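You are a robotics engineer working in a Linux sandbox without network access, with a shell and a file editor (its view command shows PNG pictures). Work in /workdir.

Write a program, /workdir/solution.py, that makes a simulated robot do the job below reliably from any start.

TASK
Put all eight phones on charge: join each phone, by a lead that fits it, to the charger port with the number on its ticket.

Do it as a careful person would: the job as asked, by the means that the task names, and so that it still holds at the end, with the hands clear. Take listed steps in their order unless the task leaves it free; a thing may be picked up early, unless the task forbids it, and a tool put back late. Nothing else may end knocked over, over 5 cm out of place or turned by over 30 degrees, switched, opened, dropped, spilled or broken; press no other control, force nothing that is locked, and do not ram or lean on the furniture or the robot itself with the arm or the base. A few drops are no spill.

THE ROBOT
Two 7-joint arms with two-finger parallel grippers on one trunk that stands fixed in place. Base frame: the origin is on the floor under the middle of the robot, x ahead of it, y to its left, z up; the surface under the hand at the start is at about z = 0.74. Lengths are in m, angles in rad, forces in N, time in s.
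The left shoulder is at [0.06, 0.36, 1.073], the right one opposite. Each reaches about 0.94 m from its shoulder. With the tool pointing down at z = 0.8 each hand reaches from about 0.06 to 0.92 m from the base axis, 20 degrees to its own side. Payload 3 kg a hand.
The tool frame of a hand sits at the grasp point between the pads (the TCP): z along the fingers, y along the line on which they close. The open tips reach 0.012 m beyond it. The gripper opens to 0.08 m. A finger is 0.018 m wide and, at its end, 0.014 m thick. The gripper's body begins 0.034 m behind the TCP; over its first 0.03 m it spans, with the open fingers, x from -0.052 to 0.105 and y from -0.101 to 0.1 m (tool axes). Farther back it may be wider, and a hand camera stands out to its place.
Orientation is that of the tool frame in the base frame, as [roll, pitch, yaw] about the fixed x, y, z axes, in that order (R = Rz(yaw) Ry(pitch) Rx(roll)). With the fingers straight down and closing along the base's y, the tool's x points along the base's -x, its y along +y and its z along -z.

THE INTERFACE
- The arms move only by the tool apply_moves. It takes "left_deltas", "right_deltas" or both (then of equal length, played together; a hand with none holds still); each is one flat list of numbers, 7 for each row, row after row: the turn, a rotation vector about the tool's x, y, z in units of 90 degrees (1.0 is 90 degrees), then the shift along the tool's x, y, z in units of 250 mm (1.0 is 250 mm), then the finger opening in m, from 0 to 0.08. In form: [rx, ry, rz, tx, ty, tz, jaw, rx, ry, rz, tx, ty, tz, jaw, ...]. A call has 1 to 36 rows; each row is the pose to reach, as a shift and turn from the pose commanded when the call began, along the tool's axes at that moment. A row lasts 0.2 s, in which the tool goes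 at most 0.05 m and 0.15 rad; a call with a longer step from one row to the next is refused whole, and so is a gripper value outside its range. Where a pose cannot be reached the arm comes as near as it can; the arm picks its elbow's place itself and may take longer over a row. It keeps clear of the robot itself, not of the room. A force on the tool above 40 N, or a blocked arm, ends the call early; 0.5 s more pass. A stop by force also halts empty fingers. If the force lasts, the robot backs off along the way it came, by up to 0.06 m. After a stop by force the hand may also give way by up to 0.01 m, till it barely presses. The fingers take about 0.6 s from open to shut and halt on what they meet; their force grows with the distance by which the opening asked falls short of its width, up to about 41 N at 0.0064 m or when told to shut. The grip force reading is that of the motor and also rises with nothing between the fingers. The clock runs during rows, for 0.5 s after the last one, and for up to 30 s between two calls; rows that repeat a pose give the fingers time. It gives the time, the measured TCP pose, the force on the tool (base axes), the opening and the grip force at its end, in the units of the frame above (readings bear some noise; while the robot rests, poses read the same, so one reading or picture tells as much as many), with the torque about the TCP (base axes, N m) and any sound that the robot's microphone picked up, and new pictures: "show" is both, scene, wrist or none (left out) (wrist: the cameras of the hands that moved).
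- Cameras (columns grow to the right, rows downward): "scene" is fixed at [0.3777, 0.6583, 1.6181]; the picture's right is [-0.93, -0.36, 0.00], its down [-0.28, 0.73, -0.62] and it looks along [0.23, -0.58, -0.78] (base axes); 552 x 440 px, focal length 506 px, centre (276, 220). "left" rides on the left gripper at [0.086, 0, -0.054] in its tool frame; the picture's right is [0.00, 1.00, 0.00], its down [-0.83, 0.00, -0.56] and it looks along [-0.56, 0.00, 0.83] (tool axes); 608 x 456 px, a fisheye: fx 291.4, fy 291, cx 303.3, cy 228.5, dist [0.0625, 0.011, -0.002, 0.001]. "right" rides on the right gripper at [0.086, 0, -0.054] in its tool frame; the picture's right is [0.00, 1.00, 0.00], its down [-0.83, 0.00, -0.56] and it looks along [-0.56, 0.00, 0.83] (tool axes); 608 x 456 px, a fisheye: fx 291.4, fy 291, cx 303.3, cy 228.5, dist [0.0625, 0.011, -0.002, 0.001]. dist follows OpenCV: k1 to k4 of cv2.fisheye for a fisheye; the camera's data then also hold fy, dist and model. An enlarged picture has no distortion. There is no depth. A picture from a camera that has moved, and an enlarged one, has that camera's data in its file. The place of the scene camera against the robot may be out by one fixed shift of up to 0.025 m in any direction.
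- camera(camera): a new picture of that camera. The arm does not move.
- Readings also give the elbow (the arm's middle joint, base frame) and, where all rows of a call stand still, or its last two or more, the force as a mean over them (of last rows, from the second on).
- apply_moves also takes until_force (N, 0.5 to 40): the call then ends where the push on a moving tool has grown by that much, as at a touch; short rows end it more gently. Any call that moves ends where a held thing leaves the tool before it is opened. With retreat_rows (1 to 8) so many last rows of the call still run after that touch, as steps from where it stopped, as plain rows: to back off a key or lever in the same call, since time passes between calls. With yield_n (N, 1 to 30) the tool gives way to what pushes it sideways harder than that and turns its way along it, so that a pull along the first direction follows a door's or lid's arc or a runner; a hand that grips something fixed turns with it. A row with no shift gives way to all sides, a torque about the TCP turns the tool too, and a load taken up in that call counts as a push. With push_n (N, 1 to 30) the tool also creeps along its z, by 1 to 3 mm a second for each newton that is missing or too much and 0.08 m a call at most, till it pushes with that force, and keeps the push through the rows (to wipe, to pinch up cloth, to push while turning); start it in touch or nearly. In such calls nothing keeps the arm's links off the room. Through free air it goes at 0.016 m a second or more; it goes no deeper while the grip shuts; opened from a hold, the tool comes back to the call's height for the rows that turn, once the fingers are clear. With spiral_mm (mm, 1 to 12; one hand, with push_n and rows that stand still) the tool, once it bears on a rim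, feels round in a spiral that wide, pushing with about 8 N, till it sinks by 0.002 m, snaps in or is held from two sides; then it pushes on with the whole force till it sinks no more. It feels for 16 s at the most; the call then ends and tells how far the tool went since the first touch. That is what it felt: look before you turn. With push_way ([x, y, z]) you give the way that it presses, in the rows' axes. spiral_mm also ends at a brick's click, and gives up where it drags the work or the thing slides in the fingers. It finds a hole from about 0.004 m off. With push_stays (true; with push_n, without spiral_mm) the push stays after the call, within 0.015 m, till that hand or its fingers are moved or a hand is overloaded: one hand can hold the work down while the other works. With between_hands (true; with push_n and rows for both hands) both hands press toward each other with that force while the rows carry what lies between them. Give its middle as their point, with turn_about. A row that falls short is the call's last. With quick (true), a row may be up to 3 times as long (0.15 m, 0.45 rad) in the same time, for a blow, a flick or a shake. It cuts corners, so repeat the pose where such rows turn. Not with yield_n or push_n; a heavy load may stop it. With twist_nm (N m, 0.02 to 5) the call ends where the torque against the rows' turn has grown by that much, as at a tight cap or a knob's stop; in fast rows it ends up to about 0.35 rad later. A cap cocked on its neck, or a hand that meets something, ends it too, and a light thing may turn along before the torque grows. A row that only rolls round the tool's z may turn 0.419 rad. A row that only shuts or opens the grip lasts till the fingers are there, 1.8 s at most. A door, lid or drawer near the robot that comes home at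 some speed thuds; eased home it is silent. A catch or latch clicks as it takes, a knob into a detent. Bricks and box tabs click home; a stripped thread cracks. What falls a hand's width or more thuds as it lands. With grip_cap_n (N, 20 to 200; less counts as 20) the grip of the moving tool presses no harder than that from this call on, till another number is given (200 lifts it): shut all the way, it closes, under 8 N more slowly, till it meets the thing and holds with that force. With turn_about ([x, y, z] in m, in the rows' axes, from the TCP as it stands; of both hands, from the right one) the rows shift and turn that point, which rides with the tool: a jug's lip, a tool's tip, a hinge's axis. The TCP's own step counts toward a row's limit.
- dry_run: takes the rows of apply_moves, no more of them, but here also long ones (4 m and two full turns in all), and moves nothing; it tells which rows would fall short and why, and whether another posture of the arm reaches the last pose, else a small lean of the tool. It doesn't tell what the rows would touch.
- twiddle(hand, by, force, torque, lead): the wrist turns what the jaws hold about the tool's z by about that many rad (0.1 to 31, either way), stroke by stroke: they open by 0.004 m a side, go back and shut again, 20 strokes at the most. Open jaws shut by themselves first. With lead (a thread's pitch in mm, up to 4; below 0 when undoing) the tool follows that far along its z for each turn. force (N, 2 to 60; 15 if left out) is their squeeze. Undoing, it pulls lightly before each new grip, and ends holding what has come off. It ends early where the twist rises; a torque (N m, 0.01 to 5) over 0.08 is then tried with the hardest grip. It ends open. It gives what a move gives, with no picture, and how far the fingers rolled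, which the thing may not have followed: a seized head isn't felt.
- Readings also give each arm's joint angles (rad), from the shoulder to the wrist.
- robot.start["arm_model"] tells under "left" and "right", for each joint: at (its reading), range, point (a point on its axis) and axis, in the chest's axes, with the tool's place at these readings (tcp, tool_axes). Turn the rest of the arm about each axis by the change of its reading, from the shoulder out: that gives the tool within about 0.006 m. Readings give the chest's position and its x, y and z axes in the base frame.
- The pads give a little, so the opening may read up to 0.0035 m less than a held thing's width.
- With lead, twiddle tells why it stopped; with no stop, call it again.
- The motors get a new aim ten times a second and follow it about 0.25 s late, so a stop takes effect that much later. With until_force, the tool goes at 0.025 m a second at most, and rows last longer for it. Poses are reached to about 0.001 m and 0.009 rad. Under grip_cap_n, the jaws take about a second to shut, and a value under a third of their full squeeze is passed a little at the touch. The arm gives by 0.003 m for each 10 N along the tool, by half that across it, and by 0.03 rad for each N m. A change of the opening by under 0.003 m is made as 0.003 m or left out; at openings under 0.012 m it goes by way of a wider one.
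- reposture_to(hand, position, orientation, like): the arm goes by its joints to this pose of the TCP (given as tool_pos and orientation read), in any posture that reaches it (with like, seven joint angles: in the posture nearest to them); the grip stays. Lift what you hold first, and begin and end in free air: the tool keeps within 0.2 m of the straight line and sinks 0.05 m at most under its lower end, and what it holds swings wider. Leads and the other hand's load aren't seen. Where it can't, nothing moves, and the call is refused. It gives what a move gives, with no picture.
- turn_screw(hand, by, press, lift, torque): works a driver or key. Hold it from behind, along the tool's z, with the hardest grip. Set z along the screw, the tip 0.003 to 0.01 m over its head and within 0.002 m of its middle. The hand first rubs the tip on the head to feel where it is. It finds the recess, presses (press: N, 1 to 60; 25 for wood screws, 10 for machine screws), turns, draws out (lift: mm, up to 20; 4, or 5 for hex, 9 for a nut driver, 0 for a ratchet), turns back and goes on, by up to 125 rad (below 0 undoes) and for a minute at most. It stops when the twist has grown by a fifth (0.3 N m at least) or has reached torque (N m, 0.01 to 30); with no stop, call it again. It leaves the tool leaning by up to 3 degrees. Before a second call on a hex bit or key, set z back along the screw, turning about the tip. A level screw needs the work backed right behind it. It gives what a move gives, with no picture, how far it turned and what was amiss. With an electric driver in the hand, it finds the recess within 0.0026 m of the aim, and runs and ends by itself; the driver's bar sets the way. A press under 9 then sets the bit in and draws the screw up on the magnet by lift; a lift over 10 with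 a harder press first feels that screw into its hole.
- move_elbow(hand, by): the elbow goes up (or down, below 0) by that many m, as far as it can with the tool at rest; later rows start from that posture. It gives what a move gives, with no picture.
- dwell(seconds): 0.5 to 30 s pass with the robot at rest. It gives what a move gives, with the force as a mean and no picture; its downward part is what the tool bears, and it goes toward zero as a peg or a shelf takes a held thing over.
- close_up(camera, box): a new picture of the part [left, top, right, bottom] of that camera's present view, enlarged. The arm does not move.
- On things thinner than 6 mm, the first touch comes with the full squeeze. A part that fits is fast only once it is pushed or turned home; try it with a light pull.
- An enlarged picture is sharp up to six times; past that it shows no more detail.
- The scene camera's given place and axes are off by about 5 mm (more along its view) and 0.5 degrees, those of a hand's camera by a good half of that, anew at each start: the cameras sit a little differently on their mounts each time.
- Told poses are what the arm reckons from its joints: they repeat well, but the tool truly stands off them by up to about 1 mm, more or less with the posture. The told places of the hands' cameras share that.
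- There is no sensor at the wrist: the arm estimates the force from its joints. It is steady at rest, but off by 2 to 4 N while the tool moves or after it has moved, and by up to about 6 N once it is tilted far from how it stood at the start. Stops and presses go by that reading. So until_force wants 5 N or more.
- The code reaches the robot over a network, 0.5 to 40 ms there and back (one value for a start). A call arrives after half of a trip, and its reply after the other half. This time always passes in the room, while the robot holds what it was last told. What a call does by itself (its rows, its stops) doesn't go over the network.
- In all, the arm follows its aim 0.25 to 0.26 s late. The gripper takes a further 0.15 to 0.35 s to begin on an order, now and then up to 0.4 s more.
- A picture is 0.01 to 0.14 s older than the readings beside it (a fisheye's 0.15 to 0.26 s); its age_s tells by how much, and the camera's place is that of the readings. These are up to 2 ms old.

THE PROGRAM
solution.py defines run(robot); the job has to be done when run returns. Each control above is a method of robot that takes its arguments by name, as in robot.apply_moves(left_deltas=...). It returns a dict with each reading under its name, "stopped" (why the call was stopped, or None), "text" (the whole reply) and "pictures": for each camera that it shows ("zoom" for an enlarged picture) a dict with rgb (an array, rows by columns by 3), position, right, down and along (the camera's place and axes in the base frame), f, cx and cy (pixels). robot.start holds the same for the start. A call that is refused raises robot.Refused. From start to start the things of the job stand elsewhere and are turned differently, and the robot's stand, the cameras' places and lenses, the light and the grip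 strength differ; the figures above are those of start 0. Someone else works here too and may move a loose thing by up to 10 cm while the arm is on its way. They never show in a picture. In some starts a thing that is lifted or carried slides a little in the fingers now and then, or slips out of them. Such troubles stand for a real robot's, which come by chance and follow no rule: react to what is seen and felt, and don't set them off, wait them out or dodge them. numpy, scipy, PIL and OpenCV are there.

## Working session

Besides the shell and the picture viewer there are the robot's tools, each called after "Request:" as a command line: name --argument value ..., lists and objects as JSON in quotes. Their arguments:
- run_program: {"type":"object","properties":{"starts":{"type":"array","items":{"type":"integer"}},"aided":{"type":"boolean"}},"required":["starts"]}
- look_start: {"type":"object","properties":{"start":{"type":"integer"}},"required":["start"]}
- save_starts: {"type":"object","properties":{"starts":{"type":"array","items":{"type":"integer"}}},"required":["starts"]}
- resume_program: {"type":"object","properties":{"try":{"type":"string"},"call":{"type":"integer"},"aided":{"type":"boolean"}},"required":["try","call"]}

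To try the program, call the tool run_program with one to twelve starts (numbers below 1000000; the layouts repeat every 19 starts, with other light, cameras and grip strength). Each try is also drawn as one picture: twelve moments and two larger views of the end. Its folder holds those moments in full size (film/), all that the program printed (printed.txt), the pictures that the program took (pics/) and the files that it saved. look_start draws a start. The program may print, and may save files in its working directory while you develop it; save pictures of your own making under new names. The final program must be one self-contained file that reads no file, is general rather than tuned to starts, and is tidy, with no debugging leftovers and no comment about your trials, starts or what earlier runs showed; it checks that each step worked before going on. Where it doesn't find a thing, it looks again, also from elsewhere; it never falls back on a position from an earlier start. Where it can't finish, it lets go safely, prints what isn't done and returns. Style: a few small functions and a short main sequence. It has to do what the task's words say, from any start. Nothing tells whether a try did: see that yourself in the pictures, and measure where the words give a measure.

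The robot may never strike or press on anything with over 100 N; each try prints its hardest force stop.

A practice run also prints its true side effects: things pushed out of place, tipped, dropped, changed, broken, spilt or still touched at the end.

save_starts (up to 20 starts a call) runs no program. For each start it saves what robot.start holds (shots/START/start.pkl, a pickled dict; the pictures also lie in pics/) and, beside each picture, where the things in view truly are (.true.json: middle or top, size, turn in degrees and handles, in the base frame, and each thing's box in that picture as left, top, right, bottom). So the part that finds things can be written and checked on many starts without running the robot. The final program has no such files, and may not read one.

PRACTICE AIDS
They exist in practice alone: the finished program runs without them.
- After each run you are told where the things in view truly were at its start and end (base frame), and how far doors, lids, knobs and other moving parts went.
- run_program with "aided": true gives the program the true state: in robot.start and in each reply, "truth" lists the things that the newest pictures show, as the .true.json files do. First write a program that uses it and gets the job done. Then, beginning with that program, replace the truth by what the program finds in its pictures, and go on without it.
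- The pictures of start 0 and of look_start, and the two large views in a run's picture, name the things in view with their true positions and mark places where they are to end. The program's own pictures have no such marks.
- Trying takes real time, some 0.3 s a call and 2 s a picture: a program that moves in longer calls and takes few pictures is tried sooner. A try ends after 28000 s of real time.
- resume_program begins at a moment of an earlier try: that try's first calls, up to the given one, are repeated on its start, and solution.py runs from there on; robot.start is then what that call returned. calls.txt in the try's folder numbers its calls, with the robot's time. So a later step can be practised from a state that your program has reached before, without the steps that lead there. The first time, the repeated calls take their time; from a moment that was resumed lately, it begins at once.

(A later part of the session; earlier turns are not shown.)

```bash
cd /workdir; cat src/b_rack.py src/c_plugs.py
```

```text
# ---------------------------------------------------------------- the rack

# Rack frame: origin on the table under the middle of the lower row of phone ports, x into the ports.
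SLOTS = np.array([[x, y, z] for x, z in ((0.0, 0.024), (0.1, 0.074)) for y in (0.132, 0.044, -0.044, -0.132)])
TICKET_AT = np.array([0.0365, 0.0, 0.0115])     # from a slot's floor under the port
PORT_HEIGHTS = {'C': 0.0053, 'round': 0.0077}   # over a slot's floor
PORT_SIZES = {'C': (0.0099, 0.0037), 'round': (0.0069, 0.0069), 'A': (0.0127, 0.0052)}
CHARGER_PORTS = np.array([[0.222, 0.112 - 0.032 * i, 0.136] for i in range(8)])
DIGITS = """
..###..  .#####.  .#####.  ...###.  .#####.  ..####.  #######  .#####.
#####..  ###.###  ###.###  ...###.  ###....  .##.###  ....###  ###.###
#..##..  ##...##  .#...##  ..####.  ##.....  ##.....  ....##.  ##...##
...##..  ....###  ....##.  .##.##.  ######.  ##.##..  ....##.  .##.##.
...##..  ...###.  ..####.  .#..##.  ###.###  #######  ...##..  .#####.
...##..  ..###..  .....##  ##..##.  .....##  ##...##  ..##...  ##...##
...##..  .##....  ##...##  #######  .....##  ##...##  ..##...  ##...##
..###..  #######  ###.###  ....##.  ###.###  .##.###  ..##...  ###.###
#######  #######  .#####.  ....##.  .#####.  ..####.  .###...  .#####.
"""


def ticket_colour(rgb):
    """High on the pale yellow of a ticket."""
    pale = np.minimum(rgb[..., 0], rgb[..., 1])
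    return pale * np.clip((pale - rgb[..., 2]) / (0.12 * pale + 1) + 0.3, 0.2, 1) * np.clip(rgb[..., 2] / (0.5 * pale + 1), 0, 1)


def find_rack(view):
    """The rack's origin and yaw, roughly, from the two rows of tickets; None if they don't show."""
    step = 0.003
    xs, ys = np.arange(0.2, 0.95, step), np.arange(-0.55, 0.55, step)
    tickets = SLOTS + TICKET_AT
    maps = {}
    for z in set(tickets[:, 2]):
        grid = plane([0, 0, TABLE_Z + z], [1, 0, 0], [0, 1, 0], xs, ys)
        colour = ticket_colour(view.sample(grid)) * view.sees(grid)
        maps[z] = np.sqrt(np.maximum(cv2.blur(colour, (13, 13)) - cv2.blur(colour, (21, 21)), 0))
    best = (0, None, None)
    for yaw in span(0.3, 0.03):
        total = sum(ndimage.shift(maps[z], -(turn(yaw) @ [x, y, 0])[:2] / step, order=0) for x, y, z in tickets)
        if total.max() > best[0]:
            row, col = peak(total)
            best = (total.max(), np.array([xs[0] + row * step, ys[0] + col * step, TABLE_Z]), yaw)
    return best


def ticket_corners(view, middle):
    """The corners of the ticket near middle, on the level of middle; None if it isn't plainly seen."""
    step = 0.0005
    grid = plane(middle, [1, 0, 0], [0, 1, 0], span(0.04, step), span(0.04, step))
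    colour = ticket_colour(view.sample(grid))
    paper = colour > 0.6 * np.percentile(colour[50:110, 50:110], 80)
    labels, _ = ndimage.label(ndimage.binary_opening(ndimage.binary_fill_holes(paper), iterations=5))
    if not labels[80, 80]:
        return None
    box = cv2.boxPoints(cv2.minAreaRect(np.argwhere(labels == labels[80, 80]).astype(np.float32)))
    lines, offsets = [], span(4, 0.25)
    for a, b in zip(box, np.roll(box, -1, 0)):
        out = np.array([b[1] - a[1], a[0] - b[0]]) / np.linalg.norm(b - a)
        out *= np.sign(out @ (a - box.mean(0)))
        strip = plane(a, b - a, out, np.linspace(0.1, 0.9, 30), offsets)
        drop = -np.gradient(ndimage.map_coordinates(colour, strip.transpose(2, 0, 1), order=1), axis=1)
        drop = np.maximum(drop - 0.4 * drop.max(1, keepdims=True), 0) + 1e-9
        edge = strip[:, len(offsets) // 2] + np.outer(drop @ offsets / drop.sum(1), out)
        dx, dy, x, y = cv2.fitLine(edge.astype(np.float32), cv2.DIST_HUBER, 0.3, 0.01, 0.01).ravel()
        lines.append([-dy, dx, dy * x - dx * y])
    crossings = np.cross(lines, np.roll(lines, -1, 0))
    local = (crossings[:, :2] / crossings[:, 2:] - 80) * step
    local = local[np.argsort(np.arctan2(*(local - local.mean(0)).T[::-1]))]
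    corners = middle + np.c_[local, np.zeros(4)]
    sides = np.linalg.norm(local - np.roll(local, 1, 0), axis=1)
    return corners if np.all(abs(sides - 0.0415) < 0.004) and view.sees(corners, 3).all() else None


def fit_mounts(sightings):
    """Both cameras' mount errors and the tickets' corners, from (hand, view, ticket, corners) sightings."""
    hand, ticket = (np.array([s[i] for s in sightings]) for i in (0, 2))
    pos, axes = np.array([s[1].told_pos for s in sightings]), np.array([s[1].told_axes for s in sightings])
    rays = np.array([(s[3] - s[1].pos) @ s[1].axes for s in sightings])
    rays /= np.linalg.norm(rays, axis=2, keepdims=True)

    def misses(x):
        errors, corners = x[:12].reshape(2, 6), x[12:].reshape(8, 4, 3)
        local = (corners[ticket] - pos[:, None]) @ axes - errors[hand, None, :3]
        local = local @ Rotation.from_rotvec(errors[:, 3:]).as_matrix()[hand]
        return np.r_[np.cross(rays, local).ravel(), 0.03 * x[:12]]

    guess = [np.median([s[3] for s in sightings if s[2] == i], axis=0) for i in range(8)]
    fit = least_squares(misses, np.r_[np.zeros(12), np.ravel(guess)], loss='soft_l1', f_scale=0.0002, x_scale=0.001)
    return fit.x[:12].reshape(2, 6), fit.x[12:].reshape(8, 4, 3)


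def glyph(ink):
    """The largest mark in a picture, cut out and scaled for comparing."""
    labels, _ = ndimage.label(ink)
    rows, cols = np.nonzero(labels == np.argmax(np.bincount(labels[labels > 0])))
    mark = np.float32(ink[rows.min():rows.max() + 1, cols.min():cols.max() + 1])
    mark = cv2.GaussianBlur(cv2.resize(mark, (16, 24), interpolation=cv2.INTER_AREA), (0, 0), 1.0)
    return ((mark - mark.mean()) / np.linalg.norm(mark - mark.mean())).ravel()


def ticket_glyph(view, corners):
    up, left = (corners[1] + corners[2]) / 2 - corners.mean(0), (corners[2] + corners[3]) / 2 - corners.mean(0)
    grey = view.sample(plane(corners.mean(0), -up, -left, np.linspace(-0.55, 0.92, 74), span(0.7, 0.02))).mean(-1)
    return glyph(grey < np.mean(np.percentile(grey, [5, 90])))


def read_tickets(glyphs):
    """The numbers 1 to 8, shared out among the tickets' glyphs by their likeness."""
    drawn = np.array([[c == '#' for c in row] for row in DIGITS.split()]).reshape(9, 8, 7)
    digits = [glyph(np.kron(drawn[:, n], np.ones((4, 4))) > 0) for n in range(8)]
    return linear_sum_assignment(np.array(glyphs) @ np.array(digits).T, maximize=True)[1] + 1


def find_port(view, guess, name):
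    """The middle of a port of this kind on the upright face through guess, and how plainly it shows."""
    step, (width, height) = 0.0001, PORT_SIZES[name]
    face = np.log(view.sample(plane(guess, UP, [0, 1, 0], span(0.014, step), span(0.014, step))).min(-1) + 15)
    y, z = np.meshgrid(span(0.009, step), span(0.009, step))
    beside, above = abs(y) - width / 2, abs(z) - height / 2
    outside = np.hypot(y, z) - width / 2 if name == 'round' else np.maximum(beside, above)
    edge = outside * np.exp(-0.5 * (outside / 0.0003) ** 2)
    score = 1
    for side in ((beside > above) & (y > 0), (beside > above) & (y < 0), (beside <= above) & (z > 0), (beside <= above) & (z < 0)):
        bright, dark = np.maximum(edge * side, 0), np.maximum(-edge * side, 0)
        kernel = np.float32(bright / bright.sum() - dark / dark.sum())
        score = score * np.maximum(cv2.matchTemplate(face, kernel, cv2.TM_CCORR), 0) ** 0.25
    row, col = (peak(score) - 50) * step
    return guess + [0, col, row], score.max()


def park(arm):
    """Take the hand up and out to its own side."""
    place = ([0.42, arm.side * 0.45, 1.1] - arm.origin) @ arm.frame
    arm.rise(place[2] - 0.1)
    arm.move(place, arm.frame.T @ tool_axes())


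def locate_rack(arms):
    """Find the rack from above and make it the arms' frame."""
    left, right = arms
    park(right)
    for x, y, z in ((0.48, 0.0, 1.12), (0.42, 0.08, 1.2), (0.54, -0.05, 1.2)):
        left.move(np.array([x, y, z]), tool_axes(0, -0.15), rest=1)
        score, origin, yaw = find_rack(left.look([[0.33, 0.32, 0.78], [0.33, -0.38, 0.78], [0.8, 0.32, 0.8], [0.8, -0.38, 0.8]]))
        if score > 30:
            for arm in arms:
                arm.use_frame(origin, turn(yaw))
            return
    raise Failed('the rack of phones was not found')


def sight_tickets(arm):
    """Look at the tickets from several sides; gives (hand, view, ticket, corners) for each one plainly seen."""
    sightings = []
    for x, y, z, yaw, pitch, roll in ((0.08, 0.04, 0.24, 0, 0, 0), (0.06, 0.04, 0.22, -1.1, 0, 0), (0.06, 0.04, 0.22, 0, 0, 0.35),
                                      (0.06, 0, 0.22, 1, 0, 0), (0.03, 0.1, 0.17, 0, 0.2, 0), (0.06, 0.1, 0.2, 0, -0.25, -0.3)):
        arm.move(np.array([x, arm.side * y, z]), tool_axes(arm.side * yaw, pitch, arm.side * roll), rest=2)
        view = arm.look(SLOTS + TICKET_AT, 0.03)
        for ticket, middle in enumerate(SLOTS + TICKET_AT):
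            corners = ticket_corners(view, middle)
            if corners is not None:
                sightings.append((int(arm.side < 0), view, ticket, corners))
    park(arm)
    return sightings


def calibrate(arms):
    """Set both cameras and the rack's frame right by the tickets, and read the tickets' numbers."""
    sightings = sight_tickets(arms[0]) + sight_tickets(arms[1])
    if len({ticket for _, _, ticket, _ in sightings}) < 8:
        raise Failed('not all eight tickets were seen')
    errors, corners = fit_mounts(sightings)
    middles = corners.mean(1)
    skew = np.polyfit(middles[:, 1], (middles - SLOTS)[:, 0], 1)[0]
    offset = (middles - (SLOTS + TICKET_AT) @ turn(-skew).T).mean(0) * [1, 1, 0]
    for arm, error in zip(arms, errors):
        arm.mount_error = error
        arm.use_frame(arm.origin + arm.frame @ offset, arm.frame @ turn(-skew))
    return read_tickets([np.mean([ticket_glyph(view, seen) for _, view, i, seen in sightings if i == ticket], axis=0)
                         for ticket in range(8)])

# ---------------------------------------------------------------- plugs on the table

Kind = namedtuple('Kind', 'name shade width height tip tip_width tip_height')
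WHITE, BLACK, METAL = range(3)
KINDS = [Kind('A', WHITE, 0.016, 0.008, 0.009, 0.012, 0.0045), Kind('C', WHITE, 0.012, 0.007, 0.0066, 0.0083, 0.0025),
         Kind('A', BLACK, 0.016, 0.008, 0.009, 0.012, 0.0045), Kind('round', BLACK, 0.0094, 0.0094, 0.009, 0.0055, 0.0055)]
BODY, SLEEVE = 0.012, 0.009     # half the length of a plug's body; the length of the sleeve behind it


def ring(x, width, height, bevel):
    """The corners of a bevelled cross section."""
    return [(x, a * (width / 2 - u), b * (height / 2 - v)) for a, b in product((-1, 1), (-1, 1)) for u, v in ((0, bevel), (bevel, 0))]


def shape(kind):
    """The shade and the corners of a plug's sleeve, tip and body."""
    bevel, tip_bevel = (0.0016, 0.0016) if kind.name == 'round' else (0.0011, 0.0003)
    sleeve = ring(-BODY - SLEEVE, 0.0044, 0.0044, 0.0013) + ring(-BODY, 0.0055, 0.0055, 0.0016)
    tip = [ring(x, kind.tip_width, kind.tip_height, tip_bevel) for x in (BODY - 0.0002, BODY + kind.tip - 0.0008)]
    body = [ring(side * (BODY - 0.0002 - bevel + less), kind.width - 2 * less, kind.height - 2 * less, bevel - less)
            for side in (-1, 1) for less in (0, bevel)]
    return [(kind.shade, np.array(sleeve)), (METAL, np.vstack(tip)), (kind.shade, np.vstack(body))]


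SHAPES = {kind: shape(kind) for kind in KINDS}


class Plug:
    """A plug with the middle of its body at x, y, z; if z is left out it rests on the table."""
    phone = port = None     # set once it is plugged in

    def __init__(self, kind, x, y, heading, roll=0.0, pitch=0.0, z=None):
        self.kind, self.end = kind, int(kind.name != 'A')
        self.heading, self.roll, self.pitch, self.axes = wrap(heading), wrap(2 * roll) / 2, pitch, turn(heading, pitch, roll)
        self.resting = -min((corners @ self.axes[2]).min() for _, corners in SHAPES[kind])
        self.pos = np.array([x, y, self.resting if z is None else z])
        self.tail = self.pos - (BODY + SLEEVE) * self.axes[:, 0]

    def pose(self):
        return np.array([*self.pos[:2], self.heading, self.roll, self.pitch, self.pos[2]])

    def parts(self):
        return [(shade, self.pos + corners @ self.axes.T) for shade, corners in SHAPES[self.kind]]


def match(picture, plug):
    """How well a picture's odds of white, black and metal bear out this plug."""
    parts = [(shade, picture.cells(corners)) for shade, corners in plug.parts()]
    points = np.vstack([cells for _, cells in parts])
    low, high = np.int32(points.min(0)) - 1, np.int32(points.max(0)) + 3
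    if np.any(low < 0) or np.any(high > picture.odds.shape[1:]):
        return -9.0
    fine = np.full((high - low) * 4, 3, np.uint8)
    for shade, cells in parts:
        cv2.fillConvexPoly(fine, cv2.convexHull(np.int32(((cells - low) * 4 + 1.5)[:, ::-1] * 16)), shade, shift=4)
    return sum(weight * np.sum(cv2.resize(np.float32(fine == shade), None, fx=0.25, fy=0.25, interpolation=cv2.INTER_AREA)
                               * picture.odds[shade, low[0]:high[0], low[1]:high[1]])
               for shade, weight in ((plug.kind.shade, 1), (METAL, 2))) * (picture.step * 100) ** 2


def refine(pictures, plug, free, reach, within):
    """The plug that matches the pictures best near the given one, with so many numbers of its pose set free."""
    start, units = plug.pose(), np.diag([0.001, 0.001, 0.06, 0.25, 0.08, 0.001])[:free]
    best = minimize(lambda x: -sum(match(picture, Plug(plug.kind, *start + x @ units)) for picture in pictures), np.zeros(free),
                    method='Nelder-Mead', options={'initial_simplex': reach * (np.eye(free + 1, free) - 1 / (free + 1)),
                                                   'xatol': within, 'fatol': 9, 'maxfev': 700})
    plug = Plug(plug.kind, *start + best.x @ units)
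    plug.score = -best.fun
    return plug


class Outlines:
    """A close picture's outlines, as odds that are high just inside a white, black or metal thing and low just outside."""
    step = 0.00025

    def __init__(self, view, near, blur):
        self.view, self.scale = view, np.linalg.norm(near - view.pos) / view.f / self.step
        logs = np.log(cv2.resize(np.float32(view.rgb), None, fx=self.scale, fy=self.scale, interpolation=cv2.INTER_AREA) + 8)
        tint, light, sigma = logs[..., 2] - logs[..., 0], logs[..., 1], blur / self.step
        self.odds = np.float32([-6 * sigma ** 0.7 * ndimage.gaussian_laplace(tint + gain * light, sigma) for gain in (0.7, -0.7, 0)])

    def cells(self, points):
        return ((self.view.project(points) + 0.5) * self.scale - 0.5)[..., ::-1]


def measure(views, plug):
    """How exactly a plug lies, from close pictures taken from two sides."""
    rough, sharp = ([Outlines(view, plug.pos, blur) for view in views] for blur in (0.001, 0.0003))
    guesses = [max((Plug(plug.kind, *plug.pose()[:3], roll, 0, z) for z in np.arange(0.004, 0.016, 0.001)),
                   key=lambda guess: sum(match(picture, guess) for picture in rough))
               for roll in (0, 0.8, -0.8, 1.57)[:2 if plug.kind.name == 'round' else 4]]
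    fits = [refine(sharp, refine(rough, guess, 6, 2, 0.15), 6, 0.7, 0.1) for guess in guesses]
    seen = refine(sharp, max(fits, key=lambda fit: fit.score), 6, 0.4, 0.03)
    seen.fits = [round(float(fit.score), 2) for fit in fits]; seen.low = seen.pos[2] - seen.resting  # dev
    seen.pos[2] = seen.resting if seen.pos[2] < seen.resting + 0.0013 else seen.pos[2] + 0.0005
    return seen


class Map:
    """Pictures from one place laid out on the table's level, and what is white, black or metal there."""
    LEVEL, step = 0.003, 0.0005

    def __init__(self, views, low, high):
        self.eye, self.low = views[0].pos, np.array(low)
        self.grid = plane([0, 0, self.LEVEL], [1, 0, 0], [0, 1, 0], *(np.arange(a, b, self.step) for a, b in zip(low, high)))
        weights = [np.float32(ramp(view.inset(self.grid), 0, 40))[..., None] for view in views]
        self.rgb = sum(view.sample(self.grid) * w for view, w in zip(views, weights)) / (sum(weights) + 1e-6)
        smooth = cv2.GaussianBlur(self.rgb, (0, 0), 0.5) + 8
        top = (sum(weights)[..., 0] > 0) & on_table(self.grid)
        ratio = smooth / np.median(smooth[top], axis=0)
        tint = np.log(ratio[..., 2] / ratio[..., 0])
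        wood = np.float32(top & (abs(tint) < 0.05))
        local = [cv2.blur(a, (round(0.08 / self.step),) * 2) + 0.01 for a in (wood * ratio[..., 1], wood)]
        self.light = light = ratio[..., 1] * local[1] / local[0]
        self.covered = np.maximum(ramp(tint - np.clip(0.22 * light, 0.14, 0.31), -0.08, 0.08), 1 - ramp(light, 0.4, 0.55))
        shades = [ramp(light, 1.0, 1.5), 1 - ramp(light, 0.75, 1.0), ramp(light, 0.65, 0.9) * (1 - 0.3 * ramp(light, 1.45, 1.8))]
        self.odds = np.float32(np.where(top, 2 * np.array(shades) * self.covered - 1, -0.3))

    def cells(self, points):
        """Where points in space show in the map, as row and column."""
        rays = points - self.eye
        return (self.eye[:2] + rays[..., :2] * (self.LEVEL - self.eye[2]) / rays[..., 2:] - self.low) / self.step

    def at(self, layer, places):
        """A layer's values at places on the table."""
        cells = np.clip(np.int32((places[..., :2] - self.low) / self.step + 0.5), 0, np.array(layer.shape) - 1)
        return layer[cells[..., 0], cells[..., 1]]

    def guesses(self, shade, x, y, heading):
        """The plugs of each kind, flat or on edge and pointing either way, that fit best near a place; the likeliest first."""
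        plugs = [Plug(kind, x, y, heading + flip, roll) for kind in KINDS if kind.shade == shade
                 for flip in (0, np.pi) for roll in (0, 1.57)[:1 if kind.name == 'round' else 2]]
        return sorted((refine([self], plug, 3, 2, 0.06) for plug in plugs), key=lambda plug: -plug.score)

    def sights(self):
        """The plugs that show in the map: for each a list of what it may be, the likeliest first."""
        step = 3 * self.step
        odds = [cv2.blur(layer, (3, 3))[::3, ::3] for layer in self.odds]
        window = plane([0, 0], [1, 0], [0, 1], span(0.024, step), span(0.024, step))
        headings, found, kept = np.arange(36) * np.pi / 18, [], []
        for shade in (WHITE, BLACK):
            scores = []
            for heading in headings:
                along, across = np.moveaxis(window @ turn(heading)[:2, :2], -1, 0)
                masks = [(abs(along) < BODY) & (abs(across) < 0.005), (abs(along - BODY - 0.004) < 0.003) & (abs(across) < 0.003)]
                scores.append(sum(weight * cv2.filter2D(odds[layer], -1, np.float32(mask / mask.sum()))
                                  for layer, mask, weight in zip((shade, METAL), masks, (1, 0.5))))
            best, which = np.max(scores, axis=0), np.argmax(scores, axis=0)
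            for row, col in np.argwhere((best > 0.3) & (best == ndimage.maximum_filter(best, 9))):
                x, y = self.low + np.array([row, col]) * step
                if x < -0.04 or abs(y) > 0.175:
                    found.append(self.guesses(shade, x, y, headings[which[row, col]]))
        for guesses in sorted(found, key=lambda guesses: -guesses[0].score):
            best = guesses[0]
            if best.score > 1.4 and all(np.any(abs(((best.pos - other.pos) @ turn(other.heading))[:2]) > [0.022, 0.007]) for other, *_ in kept):
                unlike = {}
                for plug in guesses:
                    unlike.setdefault((plug.end, abs(wrap(plug.heading - best.heading)) > 1), plug)
                kept.append([plug for plug in unlike.values() if plug.score > best.score - 1])
        return kept


def on_table(points, margin=0.0):
    """Whether points lie over the table's free top."""
    x, y = points[..., 0], abs(points[..., 1])
    return (x > -0.116 + margin) & (x < 0.293 - margin) & (y < 0.485 - margin) & ((y > 0.19 + margin) | (x < -0.006 - margin))
```

```bash
cd /workdir; cat src/d_leads.py src/e_plan.py
```

```text
# ---------------------------------------------------------------- leads on the table

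LEAD_LENGTH, STRIDE = 0.434, 0.005
Lead = namedtuple('Lead', 'plugs path shade')   # from end 0 (the charger's) to end 1; a plug out of sight is None
Front = namedtuple('Front', 'places headings costs parents')


class Tracer:
    """Follows the cables of one shade through a map."""
    BENDS = np.array([0, 0.06, -0.06, 0.14, -0.14, 0.25, -0.25, 0.4, -0.4, 0.6, -0.6, 0.85, -0.85])

    def __init__(self, scene, shade):
        self.scene = scene
        sigma = 0.0012 / scene.step
        bright = np.log(scene.light) * (1 if shade == WHITE else -1)
        self.layers = [ndimage.gaussian_filter(bright, sigma, order) * sigma ** sum(order)
                       for order in ((1, 0), (0, 1), (2, 0), (1, 1), (0, 2))]
        self.layers.append(np.where(on_table(scene.grid), ramp(scene.odds[shade], -0.8, 0.4), 0.85))

    def likeness(self, places, headings):
        """From 0 to 1: how much a cable seems to run through these places along these headings."""
        x, y, xx, xy, yy, shade = (self.scene.at(layer, places) for layer in self.layers)
        u, v = -np.sin(headings), np.cos(headings)
        across, along = xx * u * u + 2 * xy * u * v + yy * v * v, xx * v * v - 2 * xy * u * v + yy * u * u
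        ridge = ramp(-across - 0.7 * abs(x * u + y * v) - 0.5 * abs(along), 0, 0.15) ** 0.5
        return np.maximum(ridge, 0.4 * (shade > 0.9)) * shade

    def follow(self, plug):
        """The likeliest courses of the cable that leaves a plug, stride by stride, the cheapest first."""
        fronts = [Front(plug.tail[None, :2], np.array([plug.heading + np.pi]), np.zeros(1), [0])]
        while len(fronts) * STRIDE < 0.8 * LEAD_LENGTH:
            last = fronts[-1]
            parents = np.repeat(np.arange(len(last.costs)), len(self.BENDS))
            headings = (last.headings[:, None] + self.BENDS).ravel()
            strides = STRIDE * np.c_[np.cos(headings), np.sin(headings)]
            places = last.places[parents] + strides
            seen = (self.likeness(places, headings) + self.likeness(places - strides / 2, headings)) / 2
            costs = (last.costs[:, None] + 2.5 * self.BENDS ** 2).ravel() + 1 - seen
            order = np.argsort(costs)[:4000]
            cells = np.round(np.c_[places[order] / 0.0015, headings[order] / 0.2]) @ [1e6, 1e3, 1]
            keep = order[np.sort(np.unique(cells, return_index=True)[1])[:500]]
            fronts.append(Front(places[keep], headings[keep], costs[keep], parents[keep]))
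        return fronts


def course(fronts, count, index):
    path = []
    for front in fronts[count::-1]:
        path.append(front.places[index])
        index = front.parents[index]
    return np.array(path[::-1])


def join(first, second):
    """The cost and path of the best whole cable made of a course from each end; a stretch may be out of sight."""
    whole, best = round(LEAD_LENGTH / STRIDE), (99, 0, 0, 0, 0)
    for i, missing in product(range(10, len(first), 2), (-2, -1, 0, 1, 2, 3, 6, 12, 20, 30)):
        j = whole - i - missing
        if not 0 < j < len(second):
            continue
        a, b = (Front(*(part[:40] for part in front)) for front in (first[i], second[j]))
        gap = (b.places[None] - a.places[:, None]) @ [1, 1j] * np.exp(-1j * a.headings)[:, None]
        if missing > 3:
            fault = missing + 3 + ramp(abs(gap) - missing * STRIDE, -0.005, 0.1) * 200
        else:
            fault = ((gap.imag / 0.002) ** 2 + (gap.real / 0.004) ** 2 + 2.5 * wrap(b.headings - a.headings[:, None] - np.pi) ** 2
                     + np.log1p(((gap.real - missing * STRIDE) / 0.005) ** 2) * 2)
        total = a.costs[:, None] + b.costs + fault
        best = min(best, (total.min(), i, j, *np.unravel_index(total.argmin(), total.shape)))
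    cost, i, j, m, n = best
    return cost, np.vstack([course(first, i, m), course(second, j, n)[::-1]])


def leave_table(fronts):
    """The cost and path of the best course that runs on to the rack or over an edge."""
    totals = [front.costs + 99 * on_table(front.places, -0.01) - 0.05 * count for count, front in enumerate(fronts)]
    count = int(np.argmin([total.min() for total in totals]))
    return min(totals[count].min(), 20), course(fronts, count, totals[count].argmin())


def pair_cost(a, b, former):
    """Two plugs more likely belong together if they lie side by side, or if they did at the last look."""
    def same(old, new):
        return old and (old.port is new.port is not None or np.linalg.norm(old.pos - new.pos) < 0.01)
    return (min(np.linalg.norm(a.pos - b.pos) / 0.05 + abs(wrap(a.heading - b.heading)), 4)
            - 8 * any(same(lead.plugs[0], a) and same(lead.plugs[1], b) for lead in former))


def lead_offers(scene, shade, sights, former):
    """Each way to make a lead of one or two of the plugs seen, as (cost, the sights that it uses, lead)."""
    tracer = Tracer(scene, shade)
    index = {plug: i for i, sight in enumerate(sights) for plug in sight if plug.kind.shade == shade}
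    fronts = {plug: tracer.follow(plug) for plug in index}
    loose = {plug: leave_table(fronts[plug]) for plug in index}
    offers = [(20 + cost * (not plug.phone) - 8 * plug.score, {index[plug]}, Lead((None, plug), path[::-1], shade) if plug.end
               else Lead((plug, None), path, shade)) for plug, (cost, path) in loose.items()]
    for a, b in product(index, index):
        if a.end < b.end and index[a] != index[b] and not (a.phone and b.phone):
            cost, path = join(fronts[a], fronts[b])
            for plug, other, way in ((a, b, 1), (b, a, -1)):
                if other.phone and 22 + loose[plug][0] < cost:
                    cost, path = 22 + loose[plug][0], loose[plug][1][::way]
            offers.append((cost + pair_cost(a, b, former) - 8 * (a.score + b.score), {index[a], index[b]}, Lead((a, b), path, shade)))
    return offers


def cheapest(offers, free):
    """The cost and leads of the cheapest set of offers that uses no sight twice."""
    if not free:
        return 0, []
    choices = [cheapest(offers, free - {min(free)})]
    for cost, used, lead in offers:
        if min(free) in used and used <= free:
            rest, leads = cheapest(offers, free - used)
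            choices.append((cost + rest, [lead] + leads))
    return min(choices, key=lambda choice: choice[0])


def find_leads(scene, sights, former):
    """Pair the plugs up by their cables."""
    offers = [lead_offers(scene, shade, sights, former) for shade in (WHITE, BLACK)]
    scene.offers = offers  # dev
    return [lead for some in offers for lead in cheapest(some, {i for _, used, _ in some for i in used})[1]]


def spine(lead, step=0.0005):
    """Closely spaced points along a lead, through the bodies of its plugs."""
    first, last = ([(plug.pos + 0.009 * plug.axes[:, 0])[:2]] if plug and not plug.phone else [] for plug in lead.plugs)
    path = np.vstack([*first, lead.path, *last])
    reach = np.r_[0, np.cumsum(np.linalg.norm(np.diff(path, axis=0), axis=1))]
    return np.column_stack([np.interp(np.arange(0, max(reach[-1], 3 * step), step), reach, part) for part in path.T])


def burdens(scene, leads):
    """How often each lead passes under another: the lower cable's sheen is broken at a crossing."""
    spines, breaks = [spine(lead) for lead in leads], []
    for lead, points in zip(leads, spines):
        ahead = np.gradient(ndimage.gaussian_filter1d(points, 4, axis=0, mode='nearest'), axis=0)
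        aside = ahead[:, ::-1] * [1, -1] / (np.linalg.norm(ahead, axis=1, keepdims=True) + 1e-9)
        sheen = np.log([scene.at(scene.light, points + aside * by) for by in span(0.0005, 0.0005)])
        sheen = sheen.max(0) if lead.shade == WHITE else -sheen.min(0)
        breaks.append(ndimage.grey_closing(sheen, 60) - sheen)
    under = np.zeros(len(leads))
    for i, j in combinations(range(len(leads)), 2):
        gaps, nearest = cKDTree(spines[j]).query(spines[i])
        for (zone,) in ndimage.find_objects(ndimage.label(gaps < 0.004)[0]):
            if gaps[zone].min() < 0.001:
                middle, half = zone.start + gaps[zone].argmin(), (zone.stop - zone.start) // 2 + 4
                mine, other = (breaks[k][max(at - half, 0):at + half + 1].max() for k, at in ((i, middle), (j, nearest[middle])))
                share = ramp(np.log((mine + 0.01) / (other + 0.01)), -0.5, 0.5)
                under[[i, j]] += share, 1 - share
    return under

# ---------------------------------------------------------------- where the hand can grip

# What stands in the hand's way, each as (front, least and most distance from the rack's middle line, top).
OBSTACLES = [(-0.04, -1, 0.14, 0.04), (-0.003, -1, 0.186, 0.04),    # the lower row's plugs and step
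             (0.06, -1, 0.14, 0.09), (0.097, -1, 0.186, 0.09),      # the upper row's
             (0.185, -1, 0.186, 0.2),                               # the charger with its plugs
             (0.325, -1, 9, 9), (0.278, 0.5, 9, 9)]                 # the wall, and the door frame beyond the table
GRIPPER = np.array([a + 1j * b for a in (-0.026, 0.026) for b in span(0.102, 0.0085)]
                   + [a + 1j * b for a in np.linspace(-0.105, 0.052, 18) for b in (-0.017, 0.017)])
FINGERS = np.array([a + 1j * b for a in span(0.009, 0.0045) for b in span(0.028, 0.007)])
GRIP_AT, GRIP_BACK = -0.002, -0.007     # where the fingers take a plug, from the middle of its body
CHANCE = np.random.default_rng(0)
Pull = namedtuple('Pull', 'cost place yaw goal goal_yaw')


def hand_fits(arm, places, yaws, height=FINGER_TIP, margin=0.005):
    """Whether the upright hand can stand at this height over these places, turned to these yaws."""
    places, yaws = np.asarray(places), wrap(np.asarray(yaws))
    fits = (abs(places - arm.shoulder) > NEAR) & (arm.side * yaws > -2.7) & (arm.side * yaws < 1.9)
    for outline, bottom in ((GRIPPER, height + 0.034), (FINGERS, height - FINGER_TIP)):
        points = places[..., None] + np.exp(1j * yaws)[..., None] * outline
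        x, y = points.real + margin, abs(points.imag) - margin
        for front, inner, outer, top in OBSTACLES:
            fits = fits & ~((x > front) & (y > inner) & (y < outer) & (top > bottom)).any(-1)
    return fits


def grip_yaw(arm, place, heading, most=0.72):
    """The yaw at which the hand can close on a thing that lies along heading: at most so far askew, or facing about."""
    ways = sorted(product((0, np.pi), span(most, 0.08)), key=lambda way: abs(way[1]) + 0.16 * way[0])
    yaws = wrap(heading + np.sum(ways, axis=1))
    return next(iter(yaws[hand_fits(arm, place, yaws)]), None)


def cramped(places):
    """Whether a plug here would come to lie too near the rack when its lead's other end is taken to the charger."""
    return (abs(places.imag) < 0.295) & (places.real > 0)


class Table:
    """What lies on an arm's side of the rack. Anchors are the plugged-in ends of leads whose other end is still loose."""

    def __init__(self, arm, scene, anchors, former):
        sights = scene.sights()
        self.arm, self.scene, self.plugs = arm, scene, [sight[0] for sight in sights if sight[0].score > 1.9]
        self.leads = find_leads(scene, sights + [[anchor] for anchor in anchors], former)

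    def crowded(self, plug):
        """Whether another plug lies where the fingers would go."""
        others = [flat(p.pos) + np.exp(1j * p.heading) * (a + 0.5j * b * p.kind.width) for p in self.plugs
                  for a in span(0.018, 0.006) for b in (-1, 1) if np.linalg.norm(p.pos - plug.pos) > 0.007]
        others = (np.array(others) - flat(plug.pos)) * np.exp(-1j * plug.heading)
        return np.any((abs(others.real - GRIP_AT) < 0.011) & (abs(others.imag) < plug.kind.width / 2 + 0.017))

    def clutter(self, path, plugs):
        """A map of what lies on the table, apart from this stretch of cable and these plugs."""
        own = np.zeros(self.scene.light.shape, np.uint8)
        bodies = [(plug.pos + np.outer([-0.012, 0.014], plug.axes[:, 0]), 0.024) for plug in plugs if plug]
        for points, width in [(spot(path), 0.008)] + bodies:
            cv2.polylines(own, [np.int32((points[:, :2] - self.scene.low)[:, ::-1] / Map.step)], False, 1, round(width / Map.step))
        return np.float32(np.where(on_table(self.scene.grid), self.scene.covered * (1 - own), 0))

    def crowding(self, path, plugs):
        """A map of how bad each place is to leave a plug at."""
        clutter, grid = self.clutter(path, plugs), self.scene.grid
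        near = cv2.GaussianBlur(cv2.resize(clutter, None, fx=0.25, fy=0.25, interpolation=cv2.INTER_AREA), (0, 0), 7)
        return (25 * cv2.resize(near, clutter.shape[::-1])
                + 10 * ~on_table(grid, 0.012) + 2 * ~on_table(grid, 0.035) + 0.5 * ~on_table(grid, 0.06))

    def cable_grips(self, path, lead):
        """Where the fingers can take a cable that runs along path: (cost, length up to there, place, yaw)."""
        clutter, grips = self.clutter(path, lead.plugs), []
        pads = np.add.outer(span(0.011, 0.001), 1j * span(0.022, 0.001))
        for i in range(10, min(len(path) - 3, 60), 2):
            place, heading = path[i], wrap(2 * np.angle(path[i + 2] - path[i - 2])) / 2
            yaw = grip_yaw(self.arm, place, heading, 0.48)
            if yaw is not None and on_table(spot(place), 0.01):
                own = (np.r_[path[:i - 6], path[i + 7:]] - place) * np.exp(-1j * yaw)
                cost = min(0.3 * self.scene.at(clutter, spot(place + pads * np.exp(1j * yaw))).sum(), 20)
                cost += 10 * np.any((abs(own.real) < 0.011) & (abs(own.imag) < 0.023)) + 3 * abs(np.sin(yaw - heading))
                grips.append((cost + 8 * i * STRIDE + 0.6 * CHANCE.random(), i * STRIDE - 0.009, place, yaw))
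        return grips

    def faults(self, plug, length, goals, crowding, later):
        """How badly a plug will lie once its cable, held at this length from it, is pulled to each of the goals."""
        away = flat(plug.pos) - goals
        places = np.where(abs(away) > length, goals + away * length / abs(away), flat(plug.pos))
        headings = plug.heading + wrap(np.angle(away) - plug.heading) * ramp(abs(away) - length, 0, 0.04)
        return (self.scene.at(crowding, spot(places)) + 6 * ~hand_fits(self.arm, places, headings)
                + 2 * ~hand_fits(self.arm, places, headings, margin=0.025) + 5 * later * cramped(places - 0.025j * self.arm.side))

    def plan_pull(self, lead, end):
        """How to pull a lead by its cable so that the plug at this end comes to lie free; None if there is no way."""
        plug, other = lead.plugs[end], lead.plugs[1 - end]
        path, pulls = flat(spine(lead, STRIDE))[::1 - 2 * end], []
        goals = flat(plane([0, 0], [1, 0], [0, self.arm.side], np.arange(-0.1, 0.25, 0.02), np.arange(0.18, 0.48, 0.02))).ravel()
        crowdings = [self.crowding(path[:30], [plug]), self.crowding(path, lead.plugs)]
        for cost, length, place, yaw in self.cable_grips(path, lead):
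            twist = wrap(np.angle((flat(plug.pos) - goals) / (flat(plug.pos) - place)))
            yaws, rest = yaw + np.clip(twist, -0.9, 0.9), LEAD_LENGTH + BODY + SLEEVE - length
            cost += 4 * abs(goals - place) + 3 * ramp(abs(twist), 0.9, 1.6)
            cost += self.faults(plug, length, goals, crowdings[length > 0.13], end and not (other and other.phone))
            cost += 99 * (abs(flat(plug.pos) - goals) < length + 0.025) + 99 * (abs(twist) > 1.6)
            for share in (0.33, 0.67, 1):
                cost += 99 * ~hand_fits(self.arm, place + share * (goals - place), yaw + share * (yaws - yaw))
            if other and other.phone:
                cost += 99 * (np.linalg.norm(spot(goals) - other.port + [2 * BODY + SLEEVE, 0, 0], axis=1) > rest - 0.04)
            elif other:
                cost += 0.5 * self.faults(other, rest + BODY + SLEEVE, goals, crowdings[1], other.end)
            pulls.append(Pull(cost.min(), place, yaw, goals[cost.argmin()], yaws[cost.argmin()]))
        return min((pull for pull in pulls if pull.cost < 90), key=lambda pull: pull.cost, default=None)

    def free_pose(self, lead, end, about=False):
        """A free place and the hand's yaw for putting this end of a lead down, within its cable's reach."""
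        plug, other, arm = lead.plugs[end], lead.plugs[1 - end], self.arm
        places, heading = flat(self.scene.grid[::20, ::20]).ravel(), arm.side * 1.0 * bool(other and other.phone)
        crowding, yaw = self.crowding(flat(spine(lead, STRIDE))[::1 - 2 * end][:30], [plug]), wrap(heading + np.pi * about)
        cost = self.scene.at(crowding, spot(places)) + 5 * abs(places - 0.06 - 0.35j * arm.side) + 0.3 * CHANCE.random(len(places))
        cost += 99 * ~hand_fits(arm, places, heading, margin=0.015) + 99 * ~hand_fits(arm, places, yaw) + 3 * end * cramped(places)
        if other:
            apart = np.linalg.norm(spot(places) - (other.port if other.phone else other.pos), axis=1)
            cost += 3 * abs(apart - (0.36 if other.phone else 0.2)) + 50 * ramp(apart, 0.39, 0.45)
        return places[np.argmin(cost)], yaw
```

```bash
cd /workdir; cat src/f_hands.py
```

```text
# ---------------------------------------------------------------- handling

GAP = 0.0025    # between an open finger and the plug
Hold = namedtuple('Hold', 'kind middle lean roll')  # a plug's middle in the tool frame; the hand's lean that holds it level


def look_down(arm):
    """A map of this arm's side of the table."""
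    arm.jaw = 0.03
    arm.rise(0.18)
    arm.move(np.array([0.11, arm.side * 0.335, 0.39]), tool_axes(0, -0.35), rest=2)
    arm.unwind()
    arm.go(np.array([0.11, arm.side * 0.335, 0.39]), tool_axes(0, -0.35))
    xs, ys = (-0.21, 0.045, 0.3), np.sort(arm.side * np.array([-0.03, 0.27, 0.57]))
    views = [arm.look(plane([0, 0, 0], [1, 0, 0], [0, 1, 0], xs[i:i + 2], ys[j:j + 2]), 0.004) for i in (0, 1) for j in (0, 1)]
    arm.views = views  # dev
    return Map(views, [xs[0], ys[0]], [xs[2], ys[2]])


def hover(arm, place, axes):
    """Bring the hand over a place on the table."""
    if arm.pos[2] > 0.17:
        arm.go(spot(place, 0.16), axes)
    arm.go(spot(place, 0.06), axes, rest=2)


def touch_down(arm, pos, axes):
    """Lower the hand to a place on the table, slowly and by feel at the end."""
    arm.go(pos + 0.016 * UP, axes, step=0.02)
    arm.move(pos, axes, until_force=7, rest=1)


def let_go(arm):
    """Open the fingers a little and draw the hand straight up."""
    arm.grip(min(arm.width + 0.004, 0.08))
    arm.move(arm.pos + 0.045 * UP, step=0.02)


def inspect(arm, plug, yaw):
    """Look at a plug from close by, aslant and then from behind; gives how exactly it lies."""
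    place, views = flat(plug.pos), []
    asides = place + 1j * np.exp(1j * yaw) * arm.side * np.array([0.08, -0.08, 0.05, -0.05, 0.025, -0.025, 0])
    for where in (asides[np.argmax(hand_fits(arm, asides, yaw, 0.06))], place):
        hover(arm, where, tool_axes(yaw))
        views.append(arm.look(plug.pos, 0.04))
    seen = measure(views, plug)
    note('pair', *views, plug, seen); print('close', seen.kind.name, seen.kind.shade, 'at', seen.pos, 'd', (1e3 * (seen.pos - plug.pos)).round(1), 'hd %.2f yaw %.2f roll %.2f pitch %.2f low %.1f score %.2f' % (seen.heading, yaw, seen.roll, seen.pitch, seen.low * 1e3, seen.score), seen.fits)  # dev
    if seen.score < (0.45 if plug.kind.shade == WHITE else 0.2) or abs(flat(seen.pos) - place) > 0.012:
        raise Failed('the plug is no longer where it was seen')
    return seen


def fit_for(hold, least):
    """Whether a plug held like this can be pushed into a port at which the hand has to lean by least."""
    return (abs(hold.roll) < 0.08 or hold.kind.name == 'round') and least - (0.06 if hold.kind.name == 'A' else 0.25) < hold.lean < 0.35


def take_plug(arm, plug, yaw, lean):
    """Grip a plug and raise it. One that will need turning is gripped well back, to leave its front to the other hand."""
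    about = np.pi * (abs(wrap(yaw - plug.heading)) > np.pi / 2)
    pitch = 0 if about else np.clip(lean + plug.pitch, -0.35 * ramp(plug.pos[0], 0.2, 0.12), lean + 0.05)
    hold = Hold(plug.kind, None, pitch - plug.pitch, plug.roll * (plug.kind.name != 'round'))
    skew, width = abs(wrap(yaw + about - plug.heading)), np.ptp(plug.parts()[2][1] @ turn(plug.heading)[:, 1])
    opening = arm.jaw = width / np.cos(skew) + 0.018 * np.tan(skew) + 2 * GAP
    axes, middle = tool_axes(yaw, pitch), plug.pos + (GRIP_AT if about or fit_for(hold, lean) else GRIP_BACK) * plug.axes[:, 0]
    depth = min(plug.kind.height / 2 + 0.0015 * abs(np.sin(hold.roll)), middle[2] - 0.0006 - 0.009 * abs(np.sin(pitch)))
    pos = middle + (depth - FINGER_TIP) * axes[:, 2]
    touch_down(arm, pos, axes)
    print('down', (1e3 * (arm.pos - pos)).round(1), arm.reply['stopped'] is not None, 'depth %.1f' % (1e3 * depth))  # dev
    if arm.pos[2] > pos[2] + depth + 0.0008:
        raise Failed('a finger came down on something')
    arm.grip(0)
    print('width %.1f of %.1f' % (1e3 * arm.width, 1e3 * width))  # dev
    if arm.width > width + 0.0007:      # a cable has got in between: grip above it
        arm.grip(opening)
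        arm.move(pos + depth * UP, axes, rest=1)
        arm.grip(0)
        print('again %.1f' % (1e3 * arm.width))  # dev
    if abs(hold.roll) > 0.6 and arm.holds(plug.kind.height):    # the squeeze has set it on edge
        hold = hold._replace(roll=np.sign(hold.roll) * np.pi / 2)
    elif abs(hold.roll) < 0.6 and arm.holds(plug.kind.width - 0.0012):  # or flat
        hold = hold._replace(roll=0.0)
    elif not width - 0.0026 < arm.width < width + 0.0007:
        raise Failed('the fingers did not close on the plug alone')
    hold = hold._replace(middle=(plug.pos - arm.pos) @ tool_axes(plug.heading, pitch) * [1, 0, 1])
    arm.go(arm.pos + 0.02 * UP - 0.003 * plug.axes[:, 0], step=0.01)
    return hold


def facing(arm, hold, gap=0.0):
    """The pose in which the other hand, pointing at the held plug's tip, has its fingers round the body's front."""
    axes = arm.axes @ tool_axes(0, hold.lean).T @ turn(roll=hold.roll)
    return (arm.pos + arm.axes @ hold.middle + (FINGER_TIP + 0.004 + gap) * axes[:, 0],
            axes @ [[0, 0, -1], [-arm.side, 0, 0], [0, arm.side, 0]])


def regrip(arm, helper, hold, lean):
    """Have the other hand take the held plug and turn it square to the fingers, which then grip it anew."""
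    kind, roll = hold.kind, hold.roll + np.pi * arm.side * (hold.kind.name == 'C' and arm.side * hold.roll < -0.9)
    hold, square = hold._replace(roll=roll), Hold(kind, np.array([GRIP_BACK, 0, FINGER_TIP - kind.height / 2 - 0.0005]), lean, 0.0)
    arm.go(np.array([0.04, arm.side * 0.25, 0.2]), tool_axes())
    arm.go(np.array([0.04, arm.side * 0.08, 0.26]), tool_axes(-arm.side * np.pi / 2, 0.7 + hold.lean), rest=2)
    try:
        helper.jaw = kind.height + 0.011
        helper.go(*facing(arm, hold, 0.1))
        helper.go(*facing(arm, hold, 0.025), step=0.02, rest=1)
        helper.move(*facing(arm, hold), until_force=7, rest=1)
        print('helper', (1e3 * (helper.pos - facing(arm, hold)[0])).round(1), helper.reply['stopped'] is not None, 'roll %.2f' % roll)  # dev
        helper.grip(0)
        print('helper width %.1f' % (1e3 * helper.width)); note('g', arm.look(arm.pos + arm.axes @ [-0.006, 0, 0.008], 0.026))  # dev
        if not helper.holds(kind.height + 0.0005 * (abs(np.sin(2 * roll)) > 0.1)) and not helper.holds(kind.height + 0.002):
            raise Failed('the other hand did not get hold of the plug')
        arm.grip(kind.width + 0.009)
        helper.move(*facing(arm, square), rest=2)
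        print('turned', (1e3 * (helper.pos - facing(arm, square)[0])).round(1), 'width %.1f' % (1e3 * helper.width))  # dev
        arm.grip(0)
    finally:
        helper.grip(kind.height + 0.007)
        helper.move(helper.pos - 0.08 * helper.axes[:, 2], step=0.02)
        park(helper)
    print('regripped %.1f' % (1e3 * arm.width)); note('g', arm.look(arm.pos + arm.axes @ [-0.006, 0, 0.008], 0.026))  # dev
    arm.go(np.array([0.06, arm.side * 0.2, 0.2]), tool_axes(0, lean))
    if not arm.holds(kind.width - 0.0005):
        raise Failed('the plug did not sit square in the fingers')
    return square


def take_cable(arm, place, yaw):
    """Pinch a cable that lies on the table."""
    arm.jaw = 0.015
    hover(arm, place, tool_axes(yaw))
    touch_down(arm, spot(place, FINGER_TIP + 0.0002), tool_axes(yaw))
    arm.grip(0)
    print('cable', round(arm.pos[2], 4), arm.width)  # dev
    if not 0.0006 < arm.width < 0.0035:
        raise Failed('the fingers did not close on the cable alone')


def drag(arm, pull):
    """Pull a lead along the table by its cable."""
    note('drag', *pull[1:]); print('drag', np.round(pull, 3))  # dev
    take_cable(arm, pull.place, pull.yaw)
    arm.go(spot(pull.place, 0.025), step=0.012)
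    arm.go(spot(pull.goal, 0.025), tool_axes(pull.goal_yaw), step=0.02)
    arm.move(spot(pull.goal, 0.016), until_force=7, rest=1)
    let_go(arm)


def put_down(arm, place, yaw, lean=0.0):
    """Lay what the hand holds on the table."""
    print('put', np.round(place, 3), round(yaw, 2), round(lean, 2))  # dev
    axes = tool_axes(yaw, np.clip(lean, 0, 0.14))
    arm.rise(0.06)
    arm.go(spot(place, np.clip(arm.pos[2], 0.06, 0.14)), axes, step=0.025)
    touch_down(arm, spot(place, 0.0145), axes)
    let_go(arm)


def lean_for(arm, port):
    """How far the hand has to lean forward to reach a port."""
    return 0.14 * (abs(flat(port) - arm.shoulder) > FAR)


def lift_off(arm):
    """Raise the held plug from the table, on this side of the rack."""
    arm.go(arm.pos + [-0.012, -arm.side * 0.005, 0.035], step=0.02)
    y = abs(arm.pos[1])
    arm.go(np.array([min(arm.pos[0], 0.12), arm.side * min(y, max(y - 0.05, 0.32)), 0.14]), step=0.03)


def insert(arm, hold, port, aside):
    """Carry the held plug to a port, coming down so far aside of it, and push it home; gives whether it snapped in."""
    kind, axes, width = hold.kind, tool_axes(0, hold.lean), arm.width
    at_face = port - axes @ hold.middle - [BODY + kind.tip, 0, 0]
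    arm.go(spot(flat(at_face) - 0.021 + 1j * aside, max(at_face[2] + 0.025, 0.12)), axes, step=0.03)
    arm.go(at_face + [-0.013, aside, 0.02], axes, step=0.03)
    if aside:
        arm.move(at_face + [-0.011, aside, 0], axes, until_force=10)
    arm.move(at_face - [0.009, 0, 0], axes, until_force=10, rest=2)
    view = arm.look(arm.pos + arm.axes @ [-0.006, 0, 0.008], 0.026)
    seen, score = find_port(view, port, kind.name)
    note('port', view, kind, arm.pos, arm.axes, hold.middle, port); print('port', (1e3 * (seen - port)).round(1), round(score, 2), (1e3 * (arm.pos - at_face)).round(1), arm.width)  # dev
    if np.linalg.norm(arm.pos - at_face + [0.009, 0, 0]) > 0.003 or arm.width < width - 0.002:
        return False
    if kind.name != 'A' and score > 0.15 and np.linalg.norm(seen - port) < 0.0025:
        at_face += seen - port
    arm.go(at_face - [0.003, 0, 0], axes, step=0.003)
    arm.heard('snap')
    for force in (22, 12):
        arm.move(at_face + [kind.tip + 0.012, 0, 0], axes, until_force=force, step=0.001)
        print('push', arm.reply['stopped'] is not None, (1e3 * (arm.pos - at_face)).round(1), arm.force.round(0), arm.sounds)  # dev
        if arm.heard('snap'):
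            return True
    note('stuck', arm.look(arm.pos + arm.axes @ [-0.006, 0, 0.008], 0.026))  # dev
    arm.move(at_face - [0.012, 0, 0], axes, step=0.003)
    return False


def leave_rack(arm):
    """Lift what the hand holds clear of the rack and the charger."""
    arm.go(np.array([min(arm.pos[0], 0.17), arm.pos[1], max(arm.pos[2], 0.13)]), step=0.02)


def plug_in(arm, helper, table, lead, end, phone, yaw):
    """Push this end of a lead into its port, or else lay it better for that; gives whether it went in."""
    plug, port = inspect(arm, lead.plugs[end], yaw), phone.ports[end]
    yaw, lean = grip_yaw(arm, flat(plug.pos), plug.heading), lean_for(arm, port)
    if yaw is None:
        raise Failed('the hand has no room at the plug')
    skew, hold = abs(wrap(yaw - plug.heading)), take_plug(arm, plug, yaw, lean)
    if skew < 0.5:
        lift_off(arm)
        if not fit_for(hold, lean):
            hold = regrip(arm, helper, hold, lean)
        if insert(arm, hold, port, end * arm.side * (0, 0.022, -0.022)[phone.misses[end] % 3]):
            let_go(arm)
            note('done', arm.look(port - [0.02, 0, 0], 0.04))  # dev
            return True
        print(f'the {plug.kind.name} plug did not snap in')
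        phone.misses[end] += 1
        leave_rack(arm)
    put_down(arm, *table.free_pose(lead, end, skew > np.pi / 2), hold.lean * (skew < np.pi / 2))
    return False


def unplug(arm, plug):
    """Grip a plug that sits in its port and draw it out."""
    axes, middle = tool_axes(0, lean_for(arm, plug.port)), plug.port + [GRIP_AT - BODY - 0.001, 0, 0.008]
    arm.jaw = plug.kind.width + (0.004 if plug.end else 0.002)
    arm.go(spot(flat(middle) - 0.012, 0.2), axes)
    arm.go(middle + 0.02 * UP, axes, step=0.03, rest=1)
    arm.move(middle, axes, until_force=15, rest=1)
    arm.grip(0)
    print('unplug', (1e3 * (arm.pos - middle)).round(1), arm.width); note('g', arm.look(arm.pos + arm.axes @ [-0.006, 0, 0.008], 0.04))  # dev
    if arm.holds(plug.kind.width):
        arm.move(arm.pos - [0.02, 0, 0], step=0.002, rest=1)
    if not arm.heard('pop'):
        let_go(arm)
        raise Failed('the plug did not come out of its port')


def fetch_back(arm, table, lead, end):
    """Lift a lead by this end till it hangs over the table, and lay it down anew."""
    plug = lead.plugs[end]
    print('fetch back', end, bool(plug.phone))  # dev
    if plug.phone:
        unplug(arm, plug)
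        plug.phone.plugs[end] = None
    else:
        grips = table.cable_grips(flat(spine(lead, STRIDE))[::1 - 2 * end], lead)
        if not grips:
            raise Failed('a cable offers no place to grip it')
        take_cable(arm, *min(grips, key=lambda grip: grip[0])[2:])
    leave_rack(arm)
    arm.go(np.array([0.15, arm.side * 0.39, 0.42]), tool_axes(), step=0.02, rest=3)
    put_down(arm, *table.free_pose(lead._replace(plugs=[p if p is plug else None for p in lead.plugs]), end))


def give_up(arm):
    """After a step that failed: lay down whatever the hand carries, and raise the hand."""
    if arm.jaw == 0 and arm.width > 0.0006 and arm.pos[2] > 0.025:
        with suppress(Failed):
            leave_rack(arm)
            return put_down(arm, 0.07 + 0.36j * arm.side, 0.5 * arm.side)
    let_go(arm)
```

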